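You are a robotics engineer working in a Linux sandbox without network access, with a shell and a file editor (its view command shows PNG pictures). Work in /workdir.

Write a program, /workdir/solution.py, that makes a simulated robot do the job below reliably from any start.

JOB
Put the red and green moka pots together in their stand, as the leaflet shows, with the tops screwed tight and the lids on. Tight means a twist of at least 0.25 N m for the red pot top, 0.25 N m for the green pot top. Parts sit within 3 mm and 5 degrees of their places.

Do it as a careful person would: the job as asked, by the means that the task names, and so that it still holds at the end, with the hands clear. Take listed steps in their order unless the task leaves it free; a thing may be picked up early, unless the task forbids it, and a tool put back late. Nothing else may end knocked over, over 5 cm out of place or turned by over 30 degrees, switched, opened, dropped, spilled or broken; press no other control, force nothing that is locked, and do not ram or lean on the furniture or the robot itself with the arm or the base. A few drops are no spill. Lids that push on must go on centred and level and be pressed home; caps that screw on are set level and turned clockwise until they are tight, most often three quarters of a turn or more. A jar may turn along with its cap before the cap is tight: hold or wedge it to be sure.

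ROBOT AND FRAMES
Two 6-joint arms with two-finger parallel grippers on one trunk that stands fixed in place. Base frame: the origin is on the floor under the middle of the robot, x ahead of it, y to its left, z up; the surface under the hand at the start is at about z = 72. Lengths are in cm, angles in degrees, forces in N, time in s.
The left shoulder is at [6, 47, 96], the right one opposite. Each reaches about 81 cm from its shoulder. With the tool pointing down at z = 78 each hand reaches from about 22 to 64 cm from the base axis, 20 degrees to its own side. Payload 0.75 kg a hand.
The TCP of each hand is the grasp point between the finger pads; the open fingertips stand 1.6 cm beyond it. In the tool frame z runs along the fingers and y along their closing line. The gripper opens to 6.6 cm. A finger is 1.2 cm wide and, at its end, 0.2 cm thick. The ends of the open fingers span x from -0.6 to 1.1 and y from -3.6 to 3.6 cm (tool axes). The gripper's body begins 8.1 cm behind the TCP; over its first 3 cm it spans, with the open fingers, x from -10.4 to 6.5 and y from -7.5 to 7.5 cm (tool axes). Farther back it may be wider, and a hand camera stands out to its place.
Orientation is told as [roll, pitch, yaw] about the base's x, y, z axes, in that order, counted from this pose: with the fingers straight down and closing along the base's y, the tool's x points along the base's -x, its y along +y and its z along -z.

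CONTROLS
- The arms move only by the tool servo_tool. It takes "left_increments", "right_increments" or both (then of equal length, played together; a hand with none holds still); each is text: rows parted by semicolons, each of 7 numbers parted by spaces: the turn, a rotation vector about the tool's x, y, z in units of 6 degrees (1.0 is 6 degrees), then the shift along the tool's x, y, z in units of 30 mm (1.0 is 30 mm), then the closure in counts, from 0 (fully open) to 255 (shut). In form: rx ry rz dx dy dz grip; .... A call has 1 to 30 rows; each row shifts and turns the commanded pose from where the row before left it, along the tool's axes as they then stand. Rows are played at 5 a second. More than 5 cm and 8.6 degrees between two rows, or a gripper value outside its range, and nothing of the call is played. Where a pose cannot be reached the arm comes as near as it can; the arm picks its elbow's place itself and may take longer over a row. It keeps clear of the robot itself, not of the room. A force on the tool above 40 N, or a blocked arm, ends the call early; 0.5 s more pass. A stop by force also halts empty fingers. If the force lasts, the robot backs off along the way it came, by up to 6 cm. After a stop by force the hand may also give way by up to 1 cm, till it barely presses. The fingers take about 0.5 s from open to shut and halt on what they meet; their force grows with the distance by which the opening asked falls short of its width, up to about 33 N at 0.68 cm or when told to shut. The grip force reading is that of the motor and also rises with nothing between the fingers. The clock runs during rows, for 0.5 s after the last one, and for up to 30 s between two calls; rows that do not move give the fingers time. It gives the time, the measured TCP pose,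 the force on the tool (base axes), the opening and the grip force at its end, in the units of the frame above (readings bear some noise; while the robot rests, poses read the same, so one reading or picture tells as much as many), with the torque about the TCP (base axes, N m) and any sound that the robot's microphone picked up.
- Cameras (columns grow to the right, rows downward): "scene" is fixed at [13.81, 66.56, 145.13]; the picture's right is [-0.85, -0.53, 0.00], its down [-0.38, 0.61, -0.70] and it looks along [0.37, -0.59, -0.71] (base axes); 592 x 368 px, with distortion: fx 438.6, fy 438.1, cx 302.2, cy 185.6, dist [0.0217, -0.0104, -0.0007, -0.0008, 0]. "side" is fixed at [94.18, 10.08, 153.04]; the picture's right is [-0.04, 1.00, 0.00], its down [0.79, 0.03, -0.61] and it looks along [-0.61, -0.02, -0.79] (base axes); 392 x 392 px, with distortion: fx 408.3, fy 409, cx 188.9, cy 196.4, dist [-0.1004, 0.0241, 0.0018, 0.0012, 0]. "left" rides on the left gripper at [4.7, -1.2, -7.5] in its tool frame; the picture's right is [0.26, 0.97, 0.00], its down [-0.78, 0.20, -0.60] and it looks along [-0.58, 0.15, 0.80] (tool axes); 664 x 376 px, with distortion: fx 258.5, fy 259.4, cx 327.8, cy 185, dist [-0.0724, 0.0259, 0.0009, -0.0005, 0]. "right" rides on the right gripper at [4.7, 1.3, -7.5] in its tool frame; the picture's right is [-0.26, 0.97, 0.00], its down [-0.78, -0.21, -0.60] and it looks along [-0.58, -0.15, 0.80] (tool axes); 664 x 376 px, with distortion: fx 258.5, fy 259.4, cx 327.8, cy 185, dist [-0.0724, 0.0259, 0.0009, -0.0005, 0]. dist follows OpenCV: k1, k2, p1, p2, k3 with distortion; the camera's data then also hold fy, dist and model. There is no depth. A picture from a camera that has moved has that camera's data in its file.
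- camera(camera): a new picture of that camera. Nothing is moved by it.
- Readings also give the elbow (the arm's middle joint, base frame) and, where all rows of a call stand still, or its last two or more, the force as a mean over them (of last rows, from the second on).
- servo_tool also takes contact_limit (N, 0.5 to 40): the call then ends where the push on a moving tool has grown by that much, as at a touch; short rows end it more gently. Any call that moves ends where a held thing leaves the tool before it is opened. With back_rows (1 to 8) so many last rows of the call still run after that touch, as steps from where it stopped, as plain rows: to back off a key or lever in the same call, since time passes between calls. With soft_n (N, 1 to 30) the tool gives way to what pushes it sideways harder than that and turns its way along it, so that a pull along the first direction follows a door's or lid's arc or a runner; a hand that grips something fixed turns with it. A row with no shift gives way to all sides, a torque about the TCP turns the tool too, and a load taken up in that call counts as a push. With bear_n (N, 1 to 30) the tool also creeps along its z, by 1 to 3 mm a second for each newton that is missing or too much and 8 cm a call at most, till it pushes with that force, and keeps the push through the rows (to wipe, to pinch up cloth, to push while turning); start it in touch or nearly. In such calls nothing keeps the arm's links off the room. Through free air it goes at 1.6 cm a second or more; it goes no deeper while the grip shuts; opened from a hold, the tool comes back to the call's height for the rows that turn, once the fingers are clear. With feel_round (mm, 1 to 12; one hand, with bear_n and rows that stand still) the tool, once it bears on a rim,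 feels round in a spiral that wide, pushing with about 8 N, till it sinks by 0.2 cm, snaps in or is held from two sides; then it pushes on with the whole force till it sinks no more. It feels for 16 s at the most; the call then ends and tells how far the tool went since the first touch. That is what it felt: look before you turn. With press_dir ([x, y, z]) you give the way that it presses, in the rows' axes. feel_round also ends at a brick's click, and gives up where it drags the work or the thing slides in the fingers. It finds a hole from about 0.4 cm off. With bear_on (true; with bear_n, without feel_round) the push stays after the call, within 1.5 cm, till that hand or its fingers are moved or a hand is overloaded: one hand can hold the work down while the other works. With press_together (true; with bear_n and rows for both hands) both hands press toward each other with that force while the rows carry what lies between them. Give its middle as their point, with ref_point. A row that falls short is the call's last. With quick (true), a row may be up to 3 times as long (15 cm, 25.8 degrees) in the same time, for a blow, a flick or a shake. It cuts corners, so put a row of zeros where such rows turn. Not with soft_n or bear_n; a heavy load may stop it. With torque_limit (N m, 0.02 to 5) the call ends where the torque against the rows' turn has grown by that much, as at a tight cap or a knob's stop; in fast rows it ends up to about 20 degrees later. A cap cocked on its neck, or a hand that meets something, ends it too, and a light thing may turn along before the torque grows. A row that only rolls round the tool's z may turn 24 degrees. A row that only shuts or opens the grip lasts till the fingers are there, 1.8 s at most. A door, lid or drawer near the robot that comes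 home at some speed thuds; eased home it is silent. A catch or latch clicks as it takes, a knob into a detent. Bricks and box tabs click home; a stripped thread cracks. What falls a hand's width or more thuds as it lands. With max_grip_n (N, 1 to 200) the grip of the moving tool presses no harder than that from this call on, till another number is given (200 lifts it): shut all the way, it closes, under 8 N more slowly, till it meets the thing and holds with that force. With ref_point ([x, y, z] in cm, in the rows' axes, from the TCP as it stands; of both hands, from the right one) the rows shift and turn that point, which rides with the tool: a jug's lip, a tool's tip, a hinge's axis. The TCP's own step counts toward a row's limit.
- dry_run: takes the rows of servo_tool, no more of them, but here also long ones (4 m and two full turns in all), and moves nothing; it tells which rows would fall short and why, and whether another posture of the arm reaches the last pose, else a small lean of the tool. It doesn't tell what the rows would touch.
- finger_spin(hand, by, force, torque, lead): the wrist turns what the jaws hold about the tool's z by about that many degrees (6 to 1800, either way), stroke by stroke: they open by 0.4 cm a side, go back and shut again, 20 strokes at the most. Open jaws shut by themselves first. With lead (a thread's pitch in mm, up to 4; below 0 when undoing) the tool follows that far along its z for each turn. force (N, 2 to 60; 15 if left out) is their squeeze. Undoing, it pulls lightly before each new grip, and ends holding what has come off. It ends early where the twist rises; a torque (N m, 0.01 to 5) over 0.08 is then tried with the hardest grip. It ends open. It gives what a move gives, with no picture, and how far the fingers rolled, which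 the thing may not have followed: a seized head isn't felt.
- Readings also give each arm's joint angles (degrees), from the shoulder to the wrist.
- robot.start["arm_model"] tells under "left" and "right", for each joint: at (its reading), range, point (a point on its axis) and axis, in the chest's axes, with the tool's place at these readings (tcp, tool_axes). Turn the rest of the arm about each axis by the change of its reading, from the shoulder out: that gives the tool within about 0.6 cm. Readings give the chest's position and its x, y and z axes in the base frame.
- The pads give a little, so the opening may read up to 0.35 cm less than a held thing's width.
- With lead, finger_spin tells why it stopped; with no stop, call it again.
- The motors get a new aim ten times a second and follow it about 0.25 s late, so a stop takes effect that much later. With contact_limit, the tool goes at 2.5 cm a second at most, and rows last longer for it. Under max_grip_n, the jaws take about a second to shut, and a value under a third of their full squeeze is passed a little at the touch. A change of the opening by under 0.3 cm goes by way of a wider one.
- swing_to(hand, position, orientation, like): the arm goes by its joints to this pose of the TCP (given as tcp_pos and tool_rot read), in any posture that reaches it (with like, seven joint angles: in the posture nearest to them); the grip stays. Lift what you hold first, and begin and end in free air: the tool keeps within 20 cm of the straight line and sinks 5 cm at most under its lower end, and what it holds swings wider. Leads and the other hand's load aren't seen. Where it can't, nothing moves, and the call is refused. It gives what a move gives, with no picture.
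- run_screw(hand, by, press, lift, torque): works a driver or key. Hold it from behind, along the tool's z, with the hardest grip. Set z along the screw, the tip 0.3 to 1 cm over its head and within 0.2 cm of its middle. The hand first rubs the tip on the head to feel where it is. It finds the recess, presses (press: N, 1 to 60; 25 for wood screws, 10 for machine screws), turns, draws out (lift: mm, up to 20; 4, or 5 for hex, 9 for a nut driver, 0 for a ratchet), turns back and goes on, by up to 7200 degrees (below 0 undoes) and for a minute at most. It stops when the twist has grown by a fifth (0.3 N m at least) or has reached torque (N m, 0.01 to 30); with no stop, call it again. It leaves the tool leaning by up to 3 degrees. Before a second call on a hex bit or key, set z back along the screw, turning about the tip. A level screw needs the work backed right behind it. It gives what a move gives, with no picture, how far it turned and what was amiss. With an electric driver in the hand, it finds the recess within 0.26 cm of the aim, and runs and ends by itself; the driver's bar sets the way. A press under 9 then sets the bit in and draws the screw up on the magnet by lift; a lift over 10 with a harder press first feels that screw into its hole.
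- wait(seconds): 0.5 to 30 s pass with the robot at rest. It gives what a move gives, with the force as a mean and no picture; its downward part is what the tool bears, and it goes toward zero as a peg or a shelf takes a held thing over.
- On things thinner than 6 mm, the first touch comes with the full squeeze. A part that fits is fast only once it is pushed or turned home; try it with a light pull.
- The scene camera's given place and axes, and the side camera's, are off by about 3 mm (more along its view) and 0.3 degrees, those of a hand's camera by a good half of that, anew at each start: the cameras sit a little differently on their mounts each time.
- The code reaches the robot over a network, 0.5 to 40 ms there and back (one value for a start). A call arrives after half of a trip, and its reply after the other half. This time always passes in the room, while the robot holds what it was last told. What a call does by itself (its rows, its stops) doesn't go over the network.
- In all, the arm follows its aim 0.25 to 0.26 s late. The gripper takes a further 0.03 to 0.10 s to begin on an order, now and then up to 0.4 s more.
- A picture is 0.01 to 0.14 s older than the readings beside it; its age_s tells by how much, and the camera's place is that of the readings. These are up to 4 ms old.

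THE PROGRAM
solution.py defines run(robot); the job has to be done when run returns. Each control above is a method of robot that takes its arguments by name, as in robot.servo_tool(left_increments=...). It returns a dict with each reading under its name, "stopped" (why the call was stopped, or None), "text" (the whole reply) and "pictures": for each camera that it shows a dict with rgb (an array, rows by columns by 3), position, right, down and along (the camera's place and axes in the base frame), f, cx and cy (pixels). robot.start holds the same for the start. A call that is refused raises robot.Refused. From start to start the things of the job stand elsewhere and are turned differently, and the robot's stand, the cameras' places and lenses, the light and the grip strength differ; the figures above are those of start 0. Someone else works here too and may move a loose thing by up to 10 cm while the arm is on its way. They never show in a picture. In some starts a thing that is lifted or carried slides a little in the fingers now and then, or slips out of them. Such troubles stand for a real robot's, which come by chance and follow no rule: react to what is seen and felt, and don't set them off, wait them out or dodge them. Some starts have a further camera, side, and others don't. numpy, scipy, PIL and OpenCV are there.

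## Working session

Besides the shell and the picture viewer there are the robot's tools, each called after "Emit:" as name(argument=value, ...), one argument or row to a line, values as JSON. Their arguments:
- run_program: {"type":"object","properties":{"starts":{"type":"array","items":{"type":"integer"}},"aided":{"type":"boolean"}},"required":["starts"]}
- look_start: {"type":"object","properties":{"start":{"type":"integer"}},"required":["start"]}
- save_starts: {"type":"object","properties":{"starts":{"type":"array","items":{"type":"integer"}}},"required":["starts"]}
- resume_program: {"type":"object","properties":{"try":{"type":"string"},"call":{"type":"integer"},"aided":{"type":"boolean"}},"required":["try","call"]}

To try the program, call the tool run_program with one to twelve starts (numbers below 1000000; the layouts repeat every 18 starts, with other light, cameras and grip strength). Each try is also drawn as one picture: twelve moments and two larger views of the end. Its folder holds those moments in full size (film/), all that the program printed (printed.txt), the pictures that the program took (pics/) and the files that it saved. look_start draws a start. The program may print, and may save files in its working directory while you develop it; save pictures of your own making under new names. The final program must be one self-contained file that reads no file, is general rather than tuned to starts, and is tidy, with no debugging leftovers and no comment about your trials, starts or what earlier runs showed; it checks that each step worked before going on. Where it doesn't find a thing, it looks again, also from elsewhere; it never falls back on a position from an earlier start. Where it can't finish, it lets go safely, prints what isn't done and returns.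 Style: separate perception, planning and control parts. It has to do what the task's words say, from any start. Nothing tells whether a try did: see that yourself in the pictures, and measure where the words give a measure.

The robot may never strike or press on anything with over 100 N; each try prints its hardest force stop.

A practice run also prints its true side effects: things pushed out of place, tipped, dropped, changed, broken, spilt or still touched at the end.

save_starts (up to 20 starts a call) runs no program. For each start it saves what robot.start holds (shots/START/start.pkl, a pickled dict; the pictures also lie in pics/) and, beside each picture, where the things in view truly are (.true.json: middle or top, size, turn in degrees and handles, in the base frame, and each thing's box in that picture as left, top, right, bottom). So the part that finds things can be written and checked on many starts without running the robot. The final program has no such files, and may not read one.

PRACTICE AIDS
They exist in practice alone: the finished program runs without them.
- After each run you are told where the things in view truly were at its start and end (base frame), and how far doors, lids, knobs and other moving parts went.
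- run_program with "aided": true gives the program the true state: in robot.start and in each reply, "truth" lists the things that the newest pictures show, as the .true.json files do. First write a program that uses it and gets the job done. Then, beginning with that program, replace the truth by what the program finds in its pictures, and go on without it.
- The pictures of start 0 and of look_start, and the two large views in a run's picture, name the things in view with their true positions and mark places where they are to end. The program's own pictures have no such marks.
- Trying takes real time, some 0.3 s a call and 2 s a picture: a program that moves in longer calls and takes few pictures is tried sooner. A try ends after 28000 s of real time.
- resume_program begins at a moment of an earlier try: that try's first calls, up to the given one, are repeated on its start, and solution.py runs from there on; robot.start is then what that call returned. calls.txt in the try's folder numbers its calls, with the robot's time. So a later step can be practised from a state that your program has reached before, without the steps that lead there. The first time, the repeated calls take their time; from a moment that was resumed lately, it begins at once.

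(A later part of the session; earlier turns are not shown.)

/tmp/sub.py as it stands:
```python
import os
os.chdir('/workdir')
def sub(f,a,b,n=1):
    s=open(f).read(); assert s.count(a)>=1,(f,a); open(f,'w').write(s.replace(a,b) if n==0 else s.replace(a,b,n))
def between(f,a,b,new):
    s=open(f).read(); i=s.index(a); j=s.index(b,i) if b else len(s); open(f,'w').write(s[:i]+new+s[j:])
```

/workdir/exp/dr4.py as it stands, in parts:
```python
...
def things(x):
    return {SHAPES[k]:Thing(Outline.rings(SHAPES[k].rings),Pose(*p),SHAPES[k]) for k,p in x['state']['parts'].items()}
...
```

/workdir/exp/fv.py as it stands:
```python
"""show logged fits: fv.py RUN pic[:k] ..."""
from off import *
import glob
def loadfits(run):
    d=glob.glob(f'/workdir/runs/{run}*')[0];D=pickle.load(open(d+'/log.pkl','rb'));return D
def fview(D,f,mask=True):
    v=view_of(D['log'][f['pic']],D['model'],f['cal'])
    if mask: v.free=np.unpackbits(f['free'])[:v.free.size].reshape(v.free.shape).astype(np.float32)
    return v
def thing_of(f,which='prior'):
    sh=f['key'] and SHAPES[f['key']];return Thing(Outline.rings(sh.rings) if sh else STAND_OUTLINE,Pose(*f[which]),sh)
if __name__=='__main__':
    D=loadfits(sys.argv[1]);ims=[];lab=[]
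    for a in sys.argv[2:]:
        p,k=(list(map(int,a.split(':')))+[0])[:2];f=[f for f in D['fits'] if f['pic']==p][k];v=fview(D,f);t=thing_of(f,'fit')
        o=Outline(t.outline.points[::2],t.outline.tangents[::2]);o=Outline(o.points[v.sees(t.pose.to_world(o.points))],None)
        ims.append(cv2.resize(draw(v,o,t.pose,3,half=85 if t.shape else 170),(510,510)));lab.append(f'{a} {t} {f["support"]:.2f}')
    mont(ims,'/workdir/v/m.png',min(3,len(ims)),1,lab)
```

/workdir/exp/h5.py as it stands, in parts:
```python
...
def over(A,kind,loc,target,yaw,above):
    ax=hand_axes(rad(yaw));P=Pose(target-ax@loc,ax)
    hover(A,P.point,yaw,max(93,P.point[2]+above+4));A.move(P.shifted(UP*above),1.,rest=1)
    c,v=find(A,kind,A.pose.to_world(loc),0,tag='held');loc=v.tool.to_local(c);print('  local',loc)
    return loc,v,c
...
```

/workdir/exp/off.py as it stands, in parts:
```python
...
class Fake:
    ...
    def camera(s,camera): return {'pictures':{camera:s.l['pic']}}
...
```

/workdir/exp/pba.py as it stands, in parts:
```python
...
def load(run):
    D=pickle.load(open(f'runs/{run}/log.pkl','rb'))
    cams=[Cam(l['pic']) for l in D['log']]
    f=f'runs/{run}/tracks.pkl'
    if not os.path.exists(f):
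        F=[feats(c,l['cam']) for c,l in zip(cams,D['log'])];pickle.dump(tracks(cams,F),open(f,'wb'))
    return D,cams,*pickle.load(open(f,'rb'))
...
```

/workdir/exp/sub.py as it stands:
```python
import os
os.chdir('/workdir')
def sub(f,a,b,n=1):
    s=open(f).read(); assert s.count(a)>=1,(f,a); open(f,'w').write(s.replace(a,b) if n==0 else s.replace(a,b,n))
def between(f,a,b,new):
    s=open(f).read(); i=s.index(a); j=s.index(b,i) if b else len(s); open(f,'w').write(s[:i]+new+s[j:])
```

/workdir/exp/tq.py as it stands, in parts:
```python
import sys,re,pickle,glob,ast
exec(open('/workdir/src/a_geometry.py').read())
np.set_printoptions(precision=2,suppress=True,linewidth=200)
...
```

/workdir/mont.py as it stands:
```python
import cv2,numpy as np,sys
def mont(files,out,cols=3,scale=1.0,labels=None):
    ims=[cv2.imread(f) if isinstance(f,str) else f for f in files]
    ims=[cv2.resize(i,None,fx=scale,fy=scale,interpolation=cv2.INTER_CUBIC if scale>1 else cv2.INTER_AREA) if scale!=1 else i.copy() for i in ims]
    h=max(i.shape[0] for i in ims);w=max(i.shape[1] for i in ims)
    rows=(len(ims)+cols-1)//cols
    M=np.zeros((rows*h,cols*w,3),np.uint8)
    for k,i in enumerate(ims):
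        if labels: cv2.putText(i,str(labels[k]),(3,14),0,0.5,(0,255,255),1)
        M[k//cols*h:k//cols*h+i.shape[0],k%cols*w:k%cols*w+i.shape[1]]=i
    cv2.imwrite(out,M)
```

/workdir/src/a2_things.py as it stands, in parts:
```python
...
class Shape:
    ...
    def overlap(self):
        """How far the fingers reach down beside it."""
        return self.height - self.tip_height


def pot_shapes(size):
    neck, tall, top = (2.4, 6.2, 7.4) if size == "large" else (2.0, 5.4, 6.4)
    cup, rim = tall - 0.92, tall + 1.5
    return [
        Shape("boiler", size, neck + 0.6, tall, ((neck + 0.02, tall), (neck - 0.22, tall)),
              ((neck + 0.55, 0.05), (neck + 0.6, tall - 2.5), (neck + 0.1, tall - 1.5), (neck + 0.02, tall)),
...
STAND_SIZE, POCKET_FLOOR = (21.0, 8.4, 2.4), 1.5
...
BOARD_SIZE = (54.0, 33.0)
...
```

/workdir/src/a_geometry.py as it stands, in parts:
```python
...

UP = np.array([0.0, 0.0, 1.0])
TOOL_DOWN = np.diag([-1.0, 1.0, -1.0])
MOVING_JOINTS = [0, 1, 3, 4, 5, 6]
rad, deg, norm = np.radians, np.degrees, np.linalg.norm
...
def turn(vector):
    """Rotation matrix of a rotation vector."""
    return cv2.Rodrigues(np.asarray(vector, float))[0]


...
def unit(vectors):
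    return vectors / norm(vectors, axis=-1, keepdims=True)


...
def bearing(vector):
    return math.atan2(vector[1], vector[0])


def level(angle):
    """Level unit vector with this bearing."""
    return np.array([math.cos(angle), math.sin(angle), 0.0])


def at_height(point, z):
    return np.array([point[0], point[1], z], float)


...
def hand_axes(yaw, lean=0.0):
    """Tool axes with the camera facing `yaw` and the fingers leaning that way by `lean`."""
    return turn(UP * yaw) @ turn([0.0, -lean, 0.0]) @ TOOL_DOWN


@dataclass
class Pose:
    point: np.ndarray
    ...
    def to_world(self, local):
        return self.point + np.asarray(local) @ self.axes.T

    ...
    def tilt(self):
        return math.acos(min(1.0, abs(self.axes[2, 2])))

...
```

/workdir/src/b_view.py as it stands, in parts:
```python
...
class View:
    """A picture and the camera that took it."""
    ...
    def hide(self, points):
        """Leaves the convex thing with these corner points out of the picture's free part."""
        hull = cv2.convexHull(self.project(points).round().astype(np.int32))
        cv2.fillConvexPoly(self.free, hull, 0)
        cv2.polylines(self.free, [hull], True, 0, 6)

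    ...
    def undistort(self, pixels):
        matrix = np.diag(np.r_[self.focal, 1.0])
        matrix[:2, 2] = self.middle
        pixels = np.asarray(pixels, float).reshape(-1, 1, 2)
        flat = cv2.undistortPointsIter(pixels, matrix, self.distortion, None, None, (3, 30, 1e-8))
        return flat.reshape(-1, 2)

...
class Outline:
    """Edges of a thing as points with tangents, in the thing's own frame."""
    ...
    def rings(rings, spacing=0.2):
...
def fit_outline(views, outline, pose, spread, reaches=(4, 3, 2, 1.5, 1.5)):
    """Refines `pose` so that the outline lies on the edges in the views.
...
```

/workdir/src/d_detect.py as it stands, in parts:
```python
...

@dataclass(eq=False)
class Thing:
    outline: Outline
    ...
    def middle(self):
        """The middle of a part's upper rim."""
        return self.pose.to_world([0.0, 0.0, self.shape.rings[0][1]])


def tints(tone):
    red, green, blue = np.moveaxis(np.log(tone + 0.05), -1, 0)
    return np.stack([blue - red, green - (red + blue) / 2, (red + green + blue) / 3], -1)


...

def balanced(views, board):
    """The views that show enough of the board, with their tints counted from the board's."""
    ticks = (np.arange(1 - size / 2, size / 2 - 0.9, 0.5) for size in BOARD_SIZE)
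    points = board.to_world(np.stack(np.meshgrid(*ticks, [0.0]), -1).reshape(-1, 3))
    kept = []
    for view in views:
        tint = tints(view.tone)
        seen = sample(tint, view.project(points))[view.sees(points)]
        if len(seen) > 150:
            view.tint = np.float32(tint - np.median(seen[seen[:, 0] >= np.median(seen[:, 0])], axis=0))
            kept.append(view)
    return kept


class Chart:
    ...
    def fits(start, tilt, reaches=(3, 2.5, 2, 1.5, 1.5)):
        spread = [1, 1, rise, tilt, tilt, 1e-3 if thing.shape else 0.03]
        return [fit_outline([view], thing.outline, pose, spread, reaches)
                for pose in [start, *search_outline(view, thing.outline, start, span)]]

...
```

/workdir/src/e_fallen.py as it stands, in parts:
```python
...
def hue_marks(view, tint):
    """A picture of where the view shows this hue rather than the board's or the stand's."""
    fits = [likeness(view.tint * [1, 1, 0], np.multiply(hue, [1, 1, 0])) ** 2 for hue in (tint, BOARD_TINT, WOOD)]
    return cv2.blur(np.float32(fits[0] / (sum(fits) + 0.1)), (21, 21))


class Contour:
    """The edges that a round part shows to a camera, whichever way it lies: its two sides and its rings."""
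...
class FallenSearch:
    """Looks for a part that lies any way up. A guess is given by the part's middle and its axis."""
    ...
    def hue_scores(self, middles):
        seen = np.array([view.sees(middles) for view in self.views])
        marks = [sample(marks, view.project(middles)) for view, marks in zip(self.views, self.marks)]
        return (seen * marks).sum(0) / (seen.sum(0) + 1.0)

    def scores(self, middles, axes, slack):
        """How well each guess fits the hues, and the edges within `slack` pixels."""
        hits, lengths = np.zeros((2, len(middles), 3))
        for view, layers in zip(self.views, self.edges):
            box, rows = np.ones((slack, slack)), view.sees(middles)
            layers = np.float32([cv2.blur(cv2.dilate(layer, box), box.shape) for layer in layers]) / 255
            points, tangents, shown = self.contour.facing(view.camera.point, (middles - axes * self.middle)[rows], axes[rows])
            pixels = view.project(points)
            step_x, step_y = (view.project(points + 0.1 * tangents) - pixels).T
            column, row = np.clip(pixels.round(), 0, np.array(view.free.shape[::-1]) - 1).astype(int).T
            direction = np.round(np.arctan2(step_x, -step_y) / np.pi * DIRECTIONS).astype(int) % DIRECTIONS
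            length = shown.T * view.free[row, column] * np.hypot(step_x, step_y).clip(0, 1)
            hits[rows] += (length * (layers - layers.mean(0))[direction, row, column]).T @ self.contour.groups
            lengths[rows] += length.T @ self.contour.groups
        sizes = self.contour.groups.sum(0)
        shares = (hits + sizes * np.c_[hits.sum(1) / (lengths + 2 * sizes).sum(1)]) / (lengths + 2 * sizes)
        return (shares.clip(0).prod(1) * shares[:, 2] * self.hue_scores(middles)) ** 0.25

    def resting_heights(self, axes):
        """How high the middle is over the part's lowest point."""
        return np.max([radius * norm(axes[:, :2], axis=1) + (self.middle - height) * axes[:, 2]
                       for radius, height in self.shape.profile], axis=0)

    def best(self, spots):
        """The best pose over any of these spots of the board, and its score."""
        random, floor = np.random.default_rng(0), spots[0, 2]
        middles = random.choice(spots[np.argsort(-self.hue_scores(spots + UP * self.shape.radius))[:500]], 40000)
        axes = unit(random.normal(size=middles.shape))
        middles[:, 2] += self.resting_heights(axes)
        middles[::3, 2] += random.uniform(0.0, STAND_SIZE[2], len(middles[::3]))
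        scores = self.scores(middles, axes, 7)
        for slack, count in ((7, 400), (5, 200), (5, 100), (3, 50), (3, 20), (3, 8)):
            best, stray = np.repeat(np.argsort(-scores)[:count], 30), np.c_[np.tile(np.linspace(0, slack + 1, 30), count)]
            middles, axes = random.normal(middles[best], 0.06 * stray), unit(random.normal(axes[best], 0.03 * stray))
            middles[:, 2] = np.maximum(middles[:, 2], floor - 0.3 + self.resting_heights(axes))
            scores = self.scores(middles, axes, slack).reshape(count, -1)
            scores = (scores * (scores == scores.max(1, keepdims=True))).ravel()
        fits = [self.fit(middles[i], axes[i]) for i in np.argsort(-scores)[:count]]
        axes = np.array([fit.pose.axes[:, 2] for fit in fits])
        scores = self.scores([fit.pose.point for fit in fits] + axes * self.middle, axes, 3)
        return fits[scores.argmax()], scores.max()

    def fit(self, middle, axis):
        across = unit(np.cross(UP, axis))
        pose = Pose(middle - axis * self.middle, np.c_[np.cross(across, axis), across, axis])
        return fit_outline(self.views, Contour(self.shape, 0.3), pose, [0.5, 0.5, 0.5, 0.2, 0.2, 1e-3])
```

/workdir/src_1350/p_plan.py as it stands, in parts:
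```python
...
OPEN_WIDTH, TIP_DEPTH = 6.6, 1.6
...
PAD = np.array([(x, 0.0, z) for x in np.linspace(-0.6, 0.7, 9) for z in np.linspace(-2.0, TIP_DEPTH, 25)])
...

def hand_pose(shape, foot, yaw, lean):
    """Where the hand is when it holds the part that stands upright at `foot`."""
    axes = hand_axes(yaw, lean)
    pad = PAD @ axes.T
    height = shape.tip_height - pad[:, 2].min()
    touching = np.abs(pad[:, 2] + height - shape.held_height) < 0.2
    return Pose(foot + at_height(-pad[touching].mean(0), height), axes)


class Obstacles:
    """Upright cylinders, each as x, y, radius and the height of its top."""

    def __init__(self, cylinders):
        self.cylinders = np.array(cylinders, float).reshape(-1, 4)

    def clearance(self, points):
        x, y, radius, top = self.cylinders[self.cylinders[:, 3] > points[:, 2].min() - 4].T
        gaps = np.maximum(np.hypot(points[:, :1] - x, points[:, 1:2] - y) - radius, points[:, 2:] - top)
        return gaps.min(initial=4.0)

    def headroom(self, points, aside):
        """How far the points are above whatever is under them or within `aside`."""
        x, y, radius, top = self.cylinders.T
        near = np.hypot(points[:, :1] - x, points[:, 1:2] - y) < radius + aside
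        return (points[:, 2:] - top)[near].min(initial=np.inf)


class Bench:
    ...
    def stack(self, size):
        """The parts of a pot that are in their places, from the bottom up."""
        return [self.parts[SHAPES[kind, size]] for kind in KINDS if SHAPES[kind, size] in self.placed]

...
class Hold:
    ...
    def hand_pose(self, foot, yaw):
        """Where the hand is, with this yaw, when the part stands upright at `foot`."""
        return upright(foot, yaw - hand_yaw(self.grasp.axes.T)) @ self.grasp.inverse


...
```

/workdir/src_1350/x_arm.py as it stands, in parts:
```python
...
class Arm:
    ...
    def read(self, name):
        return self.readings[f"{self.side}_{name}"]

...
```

View /workdir/v/m.png

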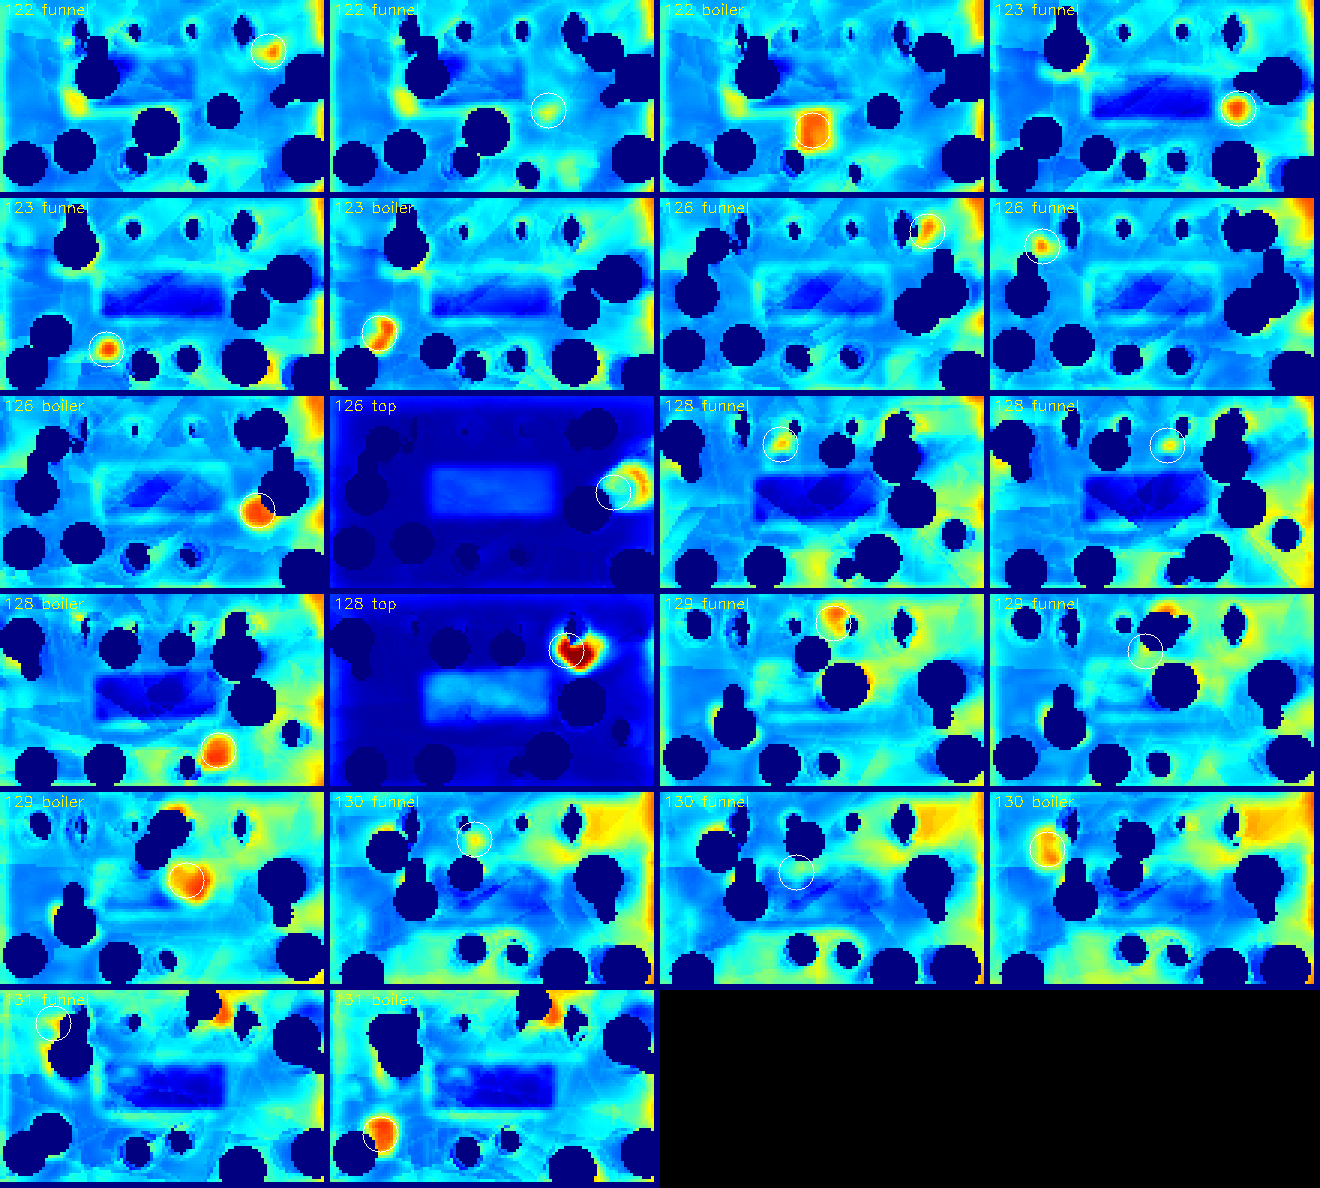

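```bash
cd /workdir; python3 - <<'E'
import sys;sys.path.insert(0,'exp')
from sub import *
f='src/e_fallen.py'
sub(f,'''    return cv2.blur(np.float32(fits[0] / (sum(fits) + 0.1)), (21, 21))
''','''    marks = np.float32(fits[0] / (sum(fits) + 0.1))
    return (cv2.blur(marks, (21, 21)) - 0.5 * cv2.blur(marks, (151, 151))).clip(0)
''')
sub(f,"(layers - layers.mean(0))","(layers - 0.6 * layers.mean(0))")
s=open(f).read();i=s.index('    def best(')
s=s[:i]+'''    def best(self, spots):
        """The best fit over any of these spots of the board."""
        random, floor = np.random.default_rng(0), spots[0, 2]
        ranked = spots[np.argsort(-self.hue_scores(spots + UP * self.shape.radius))]
        middles = ranked[random.geometric(1 / 200, 40000) % len(spots)]
        axes = unit(random.normal(size=middles.shape))
        axes[::20] = -UP
        middles[:, 2] += self.resting_heights(axes)
        middles[::3, 2] += random.uniform(0.0, STAND_SIZE[2], len(middles[::3]))
        for slack, count in ((7, 400), (7, 200), (5, 100), (5, 50), (3, 25), (3, 12), (3, 8)):
            order = np.argsort(-self.scores(middles, axes, slack))
            distinct = np.unique(np.c_[middles / 2, axes * 1.5][order].round(), axis=0, return_index=True)[1]
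            best = order[np.sort(distinct)[:count]]
            guesses = zip(middles[best], axes[best])
            stray = np.c_[np.repeat(np.linspace(0, slack + 1, 40), len(best))]
            middles = random.normal(np.tile(middles[best], (40, 1)), 0.06 * stray)
            axes = unit(random.normal(np.tile(axes[best], (40, 1)), 0.03 * stray))
            middles[:, 2] = np.maximum(middles[:, 2], floor - 0.3 + self.resting_heights(axes))
        return max((self.fit(*guess) for guess in guesses), key=lambda fit: fit.support * fit.seen / (fit.seen + 0.1)), 0

    def fit(self, middle, axis):
        across = level(bearing(axis) + np.pi / 2)
        pose = Pose(middle - axis * self.middle, np.c_[np.cross(across, axis), across, axis])
        return fit_outline(self.views, Contour(self.shape, 0.3), pose, [0.5, 0.5, 0.5, 0.2, 0.2, 1e-3],
                           reaches=(5, 4, 3, 3, 2, 2, 1.5, 1.5))
'''
open(f,'w').write(s)
E
cd exp; export OMP_NUM_THREADS=1; (timeout 560 python3 dr4.py 035 all boiler top > /tmp/a.txt 2>&1 &) ; timeout 560 python3 dr4.py 035 all funnel | cut -c1-160; sleep 40; cat /tmp/a.txt
```

```text
ok  122 ('funnel', 'large') 26 score 0.00 sup 0.54 seen 0.46 err [ 0.11 -0.13  0.16] 0.23 tilt 63 65 dist 3 [18. -8.  1.] 11.5s
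ok  122 ('funnel', 'small') 26 score 0.00 sup 0.57 seen 0.50 err [ 0.1   0.07 -0.01] 0.12 tilt 66 65 dist 2 [10.  2.  1.] 11.0s
ok  123 ('funnel', 'large') 26 score 0.00 sup 0.49 seen 0.36 err [ 0.04 -0.04  0.17] 0.18 tilt 179 180 dist 11 [14.  2.  2.] 9.9s
ok  123 ('funnel', 'small') 26 score 0.00 sup 0.54 seen 0.31 err [-0.04 -0.04 -0.09] 0.10 tilt 180 180 dist 9 [-9.  9.  2.] 11.2s
ok  126 ('funnel', 'large') 26 score 0.00 sup 0.55 seen 0.35 err [-0.02  0.07  0.05] 0.09 tilt 64 65 dist 3 [ 17. -11.   2.] 10.5s
ok  126 ('funnel', 'small') 26 score 0.00 sup 0.54 seen 0.50 err [ 0.1  -0.   -0.07] 0.12 tilt 66 65 dist 2 [-18.  -8.   2.] 13.2s
ok  128 ('funnel', 'large') 26 score 0.00 sup 0.59 seen 0.48 err [ 0.02 -0.04  0.05] 0.07 tilt 65 65 dist 3 [-7. -7.  2.] 11.5s
ok  128 ('funnel', 'small') 26 score 0.00 sup 0.60 seen 0.53 err [-0.01 -0.05 -0.02] 0.06 tilt 66 65 dist 3 [ 2. -7.  2.] 10.4s
ok  129 ('funnel', 'large') 22 score 0.00 sup 0.58 seen 0.41 err [-0.05  0.12  0.08] 0.16 tilt 81 81 dist 4 [  1. -11.   2.] 9.0s
ok  129 ('funnel', 'small') 26 score 0.00 sup 0.45 seen 0.35 err [-0.13 -0.11  0.02] 0.17 tilt 69 66 dist 0 [-2. -6.  1.] 12.1s
ok  130 ('funnel', 'large') 26 score 0.00 sup 0.45 seen 0.45 err [0.08 0.05 0.1 ] 0.13 tilt 66 65 dist 2 [-3. -8.  1.] 10.9s
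ok  130 ('funnel', 'small') 26 score 0.00 sup 0.55 seen 0.37 err [0.03 0.06 0.08] 0.10 tilt 47 47 dist 1 [-5. -3.  3.] 9.7s
ok  131 ('funnel', 'large') 22 score 0.00 sup 0.48 seen 0.41 err [ 0.14  0.04 -0.1 ] 0.17 tilt 66 65 dist 0 [-18. -11.   1.] 8.6s
[0, 13]
ok  122 ('boiler', 'large') 26 score 0.00 sup 0.54 seen 0.38 err [0.03 0.04 0.04] 0.06 tilt 91 90 dist 8 [-1.  6.  3.] 11.8s
ok  122 ('top', 'small') 26 score 0.00 sup 0.67 seen 0.49 err [-0.6   0.69 -1.25] 1.55 tilt 79 79 dist 5 [-11.  -3.   6.] 12.3s
ok  123 ('boiler', 'small') 26 score 0.00 sup 0.51 seen 0.31 err [-0.06  0.07 -0.05] 0.11 tilt 88 90 dist 9 [-19.   7.   2.] 10.5s
ok  123 ('top', 'small') 26 score 0.00 sup 0.56 seen 0.43 err [-1.63 -0.44  0.01] 1.69 tilt 89 89 dist 7 [-15.  -8.   2.] 12.0s
ok  126 ('boiler', 'large') 26 score 0.00 sup 0.53 seen 0.26 err [ 0.01 -0.03  0.08] 0.08 tilt 1 0 dist 1 [16.  3.  3.] 13.0s
BAD 126 ('top', 'large') 26 score 0.00 sup 0.41 seen 0.30 err [ 0.68  1.23 -0.09] 1.41 tilt 176 2 dist 2 [20. -0.  4.] 13.8s
ok  128 ('boiler', 'large') 26 score 0.00 sup 0.60 seen 0.30 err [-0.04 -0.07  0.14] 0.16 tilt 0 0 dist 2 [ 9. 11.  3.] 11.3s
ok  128 ('top', 'large') 26 score 0.00 sup 0.73 seen 0.39 err [1.17 0.91 0.25] 1.50 tilt 98 98 dist 6 [12. -6.  3.] 13.9s
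ok  129 ('boiler', 'large') 26 score 0.00 sup 0.49 seen 0.48 err [-0.01  0.07  0.01] 0.07 tilt 74 74 dist 6 [ 4. -1.  5.] 15.2s
ok  129 ('top', 'small') 26 score 0.00 sup 0.61 seen 0.50 err [ 1.56 -0.55  0.66] 1.78 tilt 89 89 dist 7 [-15.   6.   2.] 13.5s
ok  130 ('boiler', 'small') 26 score 0.00 sup 0.52 seen 0.48 err [0.11 0.03 0.  ] 0.12 tilt 91 90 dist 4 [-18.  -6.   2.] 11.4s
ok  130 ('top', 'small') 26 score 0.00 sup 0.60 seen 0.44 err [ 0.3  -1.13 -1.14] 1.63 tilt 89 89 dist 4 [-13.   2.   4.] 12.0s
ok  131 ('boiler', 'small') 26 score 0.00 sup 0.56 seen 0.27 err [ 0.09 -0.07 -0.03] 0.12 tilt 90 90 dist 9 [-19.   8.   2.] 9.0s
ok  131 ('top', 'small') 26 score 0.00 sup 0.53 seen 0.36 err [-1.23 -0.72  0.59] 1.54 tilt 89 89 dist 7 [-15.  -5.   2.] 12.7s
[1, 13]
```

```bash
cd /workdir; cp -r src src_1420; python3 - <<'E'
import cv2,glob
from mont import mont
fs=[glob.glob(f'shots/{k}/pics/*scene.png') for k in (0,3,5,8,11,14)]
mont([cv2.imread(f[0]) for f in fs if f],'v/m.png',3,1,None)
E
python3 - <<'E'
import pickle
s=pickle.load(open('/workdir/shots/0/start.pkl','rb'))
print(s['arm_model']['left'])
E
```

```text
{'at': [52.56, 20.52, 0.01, 77.27, -0.03, 83.1, 52.46], 'range': [[-175.0, 175.0], [-104.0, 70.0], [0.0, 0.0], [2.0, 178.0], [-175.0, 175.0], [-105.0, 126.0], [-175.0, 175.0]], 'point': [[6.0, 47.0, -4.8], [6.0, 47.0, 0.0], [6.0, 47.0, 0.0], [15.78, 34.22, 26.01], [27.83, 18.49, 23.3], [33.85, 10.62, 21.94], [33.76, 10.75, 11.47]], 'axis': [[0.0, 0.0, -1.0], [0.794, 0.6079, 0.0], [0.0, 0.0, 0.0], [0.794, 0.6079, 0.0], [-0.6023, 0.7867, 0.1355], [0.7941, 0.6079, 0.0005], [0.009, -0.0126, 0.9999]], 'slides': [False, False, False, False, False, False, False], 'tcp': [33.68, 10.87, 1.97], 'tool_axes': [[-1.0, 0.0011, 0.0082], [0.0012, 0.9999, 0.0126], [-0.0082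, 0.0126, -0.9999]]}
```

View /workdir/v/m.png

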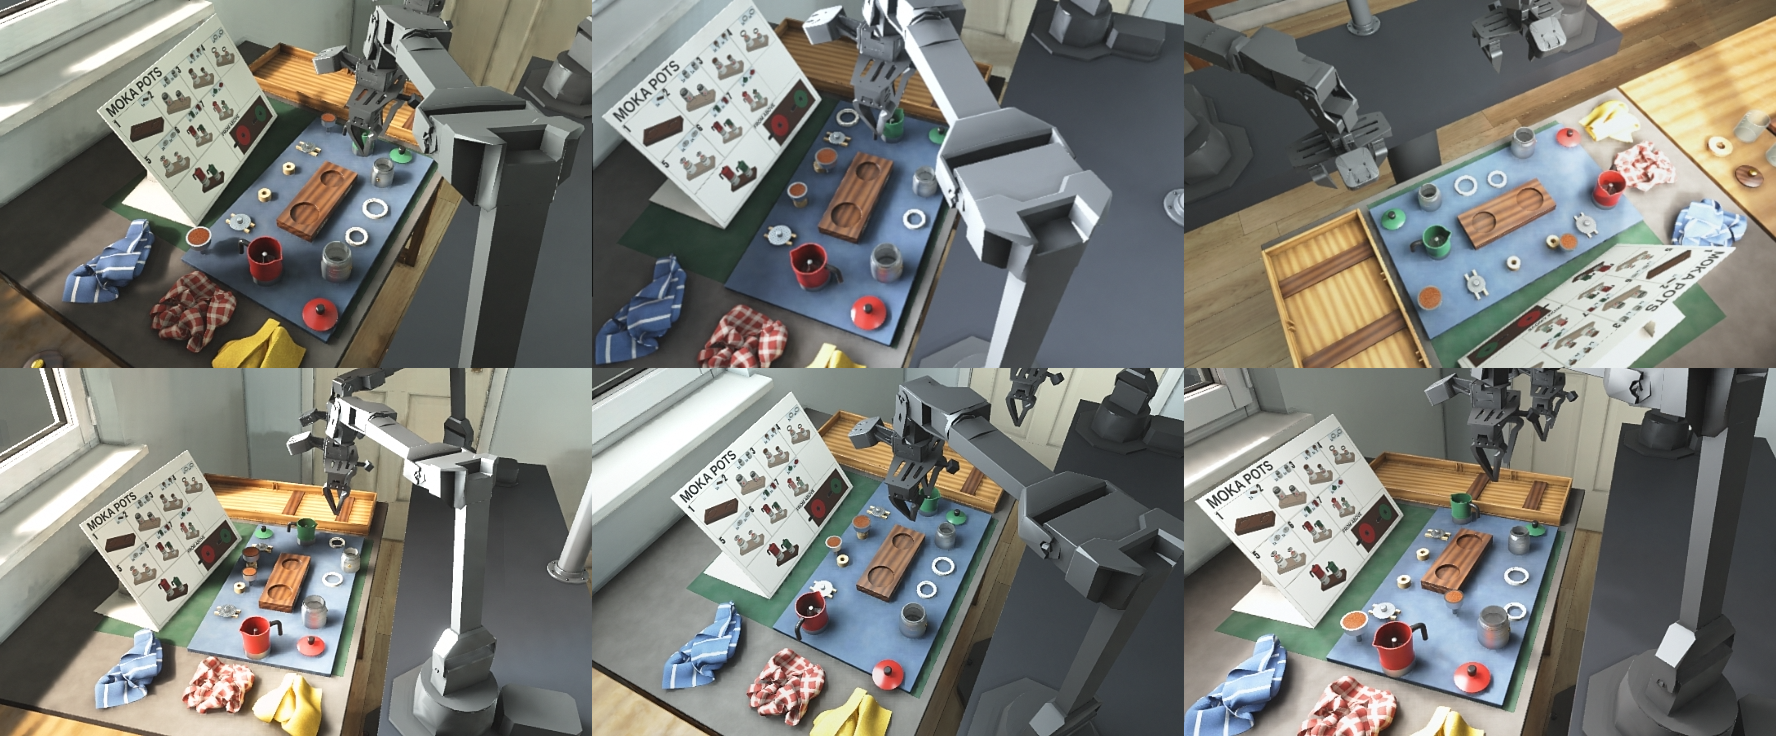

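```bash
cd /workdir/exp; cat pl2.py; python3 - <<'E'
from fv import *
s=pickle.load(open('/workdir/shots/0/start.pkl','rb'));v=View(s['pictures']['scene'])
def at(p,z):
    r=v.camera.axes@np.r_[v.undistort([p])[0],1];return v.camera.point+r*(z-v.camera.point[2])/r[2]
print('bottom',at((199,223),72),at((293,105),72),'board far',at((181,258),73.2),at((318,108),73.2))
for z in (90,94,98): print(z,at((97,108),z),at((211,14),z))
E
```

```text
from off import *
import glob
S0=pickle.load(open('/workdir/shots/0/start.pkl','rb'))
def bench_of(S):
    b=Bench(Thing(BOARD_OUTLINE,Pose(*S['board'])),Thing(STAND_OUTLINE,Pose(*S['stand'])),{SHAPES[k]:Thing(Outline.rings(SHAPES[k].rings),Pose(*p),SHAPES[k]) for k,p in S['parts'].items()})
    b.placed={SHAPES[k] for k in S['placed']};return b
if __name__=='__main__':
  for r in sys.argv[1:]:
    for d in sorted(glob.glob(f'/workdir/runs/{r}*')):
        try: SS=pickle.load(open(d+'/states.pkl','rb'))
        except Exception: continue
        out=[]
        for n,S in SS.items():
            if S['hold']: continue
            b=bench_of(S)
            if not b.loose(): continue
            rd=dict(S0,arm_model=S['model']);ch={s:Arm(None,rd,s).chain for s in('left','right')}
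            P=Planner(ch,b);part=b.loose()[0];m=P.move(part)
            if m is None: out.append(f'{part} NONE');continue
            c=ch[m.side];a=hand_pose(part.shape,part.pose.point,m.pick_yaw,m.lean);e=hand_pose(part.shape,b.seat(part.shape) if m.spot is None else m.spot,m.place_yaw,m.lean)
            R=P.route(m.side,a,e,hand_points(3),[part]);mb=min(deg(c.bend(p)) for p in [a]+R)
            if mb<22 or m.cost>9: out.append(f'{part} {m.side} lean {deg(m.lean):.0f} cost {m.cost:.1f} {"relay" if m.spot is not None else ""} bend {mb:.0f};')
        print(d[-11:],*out,flush=True)
bottom [64.62 27.25 72.  ] [ 71.06 -19.87  72.  ] board far [60.8  36.55 73.2 ] [ 63.48 -20.94  73.2 ]
90 [91.35 24.42 90.  ] [100.41 -23.06  90.  ]
94 [85.72 27.48 94.  ] [ 94.13 -16.56  94.  ]
98 [80.1  30.54 98.  ] [ 87.84 -10.06  98.  ]
```

```bash
cd /workdir; diff -rq src src_1420; grep -n "lean\|place_yaw" src/y_job.py exp/j1.py exp/drop2.py | cut -c1-170
```

```text
src/y_job.py:223:        self.travel(hand_pose(shape, part.pose.point + UP * look_height(shape), move.pick_yaw, move.lean))
src/y_job.py:231:        self.close_on(hand_pose(shape, foot, move.pick_yaw, move.lean), shape.overlap, shape.held_width,
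exp/j1.py:49:wrapm(Planner,'move',after=lambda p,n,m,part:log('pick',part,m and '%s lean %.0f yaw %.0f->%.0f cost %.1f spot %s'%(m.side,deg(m.lean),deg(m.pick_yaw),deg(m.
exp/drop2.py:6:    lean=rad(rng.uniform(lo,hi)) if kind!='funnel' else h.move.lean+rad(rng.uniform(8,25))
exp/drop2.py:7:    if kind!='funnel': lean=np.clip(h.move.lean-lean,rad(-42),1)
exp/drop2.py:11:        p=job.planner.raised(Pose(at_height(aim,b.floor+5),hand_axes(yaw,lean)),*job.hand_and_load())
```

```bash
cd /workdir; python3 - <<'E'
import sys;sys.path.insert(0,'exp')
from sub import *
f='src/a_geometry.py'
sub(f,'''UP = np.array([0.0, 0.0, 1.0])
''','''ORIGIN, UP = np.zeros(3), np.array([0.0, 0.0, 1.0])
''')
sub(f,"@dataclass\nclass Pose:","@dataclass(eq=False)\nclass Pose:")
f='src/a2_things.py'
sub(f,'''        return self.height - self.tip_height

''','''        return self.height - self.tip_height

    def foot_heights(self, axes):
        """How high the middle of its foot is over what it lies on, for each of these axes."""
        return np.max([radius * norm(axes[..., :2], axis=-1) - height * axes[..., 2]
                       for radius, height in self.profile + self.rings], axis=0)

''')
f='src/d_detect.py'
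sub(f,'''        return self.pose.to_world([0.0, 0.0, self.shape.rings[0][1]])

''','''        return self.pose.to_world([0.0, 0.0, self.shape.rings[0][1]])

    @property
    def fallen(self):
        return self.pose.axes[2, 2] < math.cos(rad(12)) and bool(self.shape.profile)

''')
f='src/e_fallen.py'
s=open(f).read()
i=s.index('    def resting_heights');j=s.index('    def best(')
s=s[:i]+s[j:]
s=s.replace("middles[:, 2] += self.resting_heights(axes)","middles[:, 2] += self.shape.foot_heights(axes) + self.middle * axes[:, 2]")
s=s.replace("middles[:, 2] = np.maximum(middles[:, 2], floor - 0.3 + self.resting_heights(axes))","middles[:, 2] = middles[:, 2].clip(floor - 0.3 + self.shape.foot_heights(axes) + self.middle * axes[:, 2])")
s=s.replace("axes[::20] = -UP","axes[::20], axes[1::40] = -UP, UP").replace("(fit.seen + 0.1)), 0","(fit.seen + 0.1))")
s+='''

def find_fallen(views, board, shape, cylinders):
    """The pose of a part that lies any way up on the board, or None. The cylinders are round the other things."""
    spots = board_points(board, 0.0)
    for x, y, radius, top in cylinders:
        for view in views:
            view.hide(Outline.rings([(radius, 0.0), (radius, 0.8)]).points + [x, y, board.point[2]])
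        if top > board.point[2] + 4.0:
            spots = spots[norm(spots[:, :2] - [x, y], axis=1) > radius + 1.0]
    fit = FallenSearch(balanced(views, board), shape).best(spots)
    return fit.pose if fit.support > 0.38 and fit.seen > 0.1 else None

'''
open(f,'w').write(s)
f='src/d_detect.py'
sub(f,'''def balanced(views, board):
    """The views that show enough of the board, with their tints counted from the board's."""
    ticks = (np.arange(1 - size / 2, size / 2 - 0.9, 0.5) for size in BOARD_SIZE)
    points = board.to_world(np.stack(np.meshgrid(*ticks, [0.0]), -1).reshape(-1, 3))
    kept = []
''','''def board_points(board, margin):
    """A grid of points on the board, up to `margin` from its edges."""
    ticks = (np.arange(margin - size / 2, size / 2 - margin + 0.1, 0.5) for size in BOARD_SIZE)
    return board.to_world(np.stack(np.meshgrid(*ticks, [0.0]), -1).reshape(-1, 3))


def balanced(views, board):
    """The views that show enough of the board, with their tints counted from the board's."""
    points, kept = board_points(board, 1.0), []
''')

f='src/p_plan.py'
between(f,'def hand_pose(shape, foot, yaw, lean):','class Obstacles:','''def upright_grip(shape, lean):
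    """Where the leaning hand is when it holds a part that stands at the origin."""
    axes = hand_axes(0.0, lean)
    pad = PAD @ axes.T
    height = shape.tip_height - pad[:, 2].min()
    touching = np.abs(pad[:, 2] + height - shape.held_height) < 0.2
    return Pose(at_height(-pad[touching].mean(0), height), axes)


def fallen_grip(shape, lean):
    """The same for a part that has fallen over. It is held where it can't swing, and a funnel by its rim if it can."""
    axes, height = hand_axes(0.0, lean), shape.height / 2
    if shape.kind == "funnel":
        height = shape.height - 1.3 * (abs(lean) > np.pi / 2)
    return Pose(UP * height - axes[:, 2] * (TIP_DEPTH - 0.6), axes)


def stance(shape, tilt):
    """The pose of a part that rests at the origin with this tilt."""
    axes = turn([0.0, tilt, 0.0])
    return Pose(at_height(-axes[:, 2] * shape.height / 2, shape.foot_heights(axes[:, 2])), axes)


''')
E
cat exp/sub.py; grep -n "class Obstacles" src/p_plan.py
```

```text
import os
os.chdir('/workdir')
def sub(f,a,b,n=1):
    s=open(f).read(); assert s.count(a)>=1,(f,a); open(f,'w').write(s.replace(a,b) if n==0 else s.replace(a,b,n))
def between(f,a,b,new):
    s=open(f).read(); i=s.index(a); j=s.index(b,i) if b else len(s); open(f,'w').write(s[:i]+new+s[j:])
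88:class Obstacles:
```

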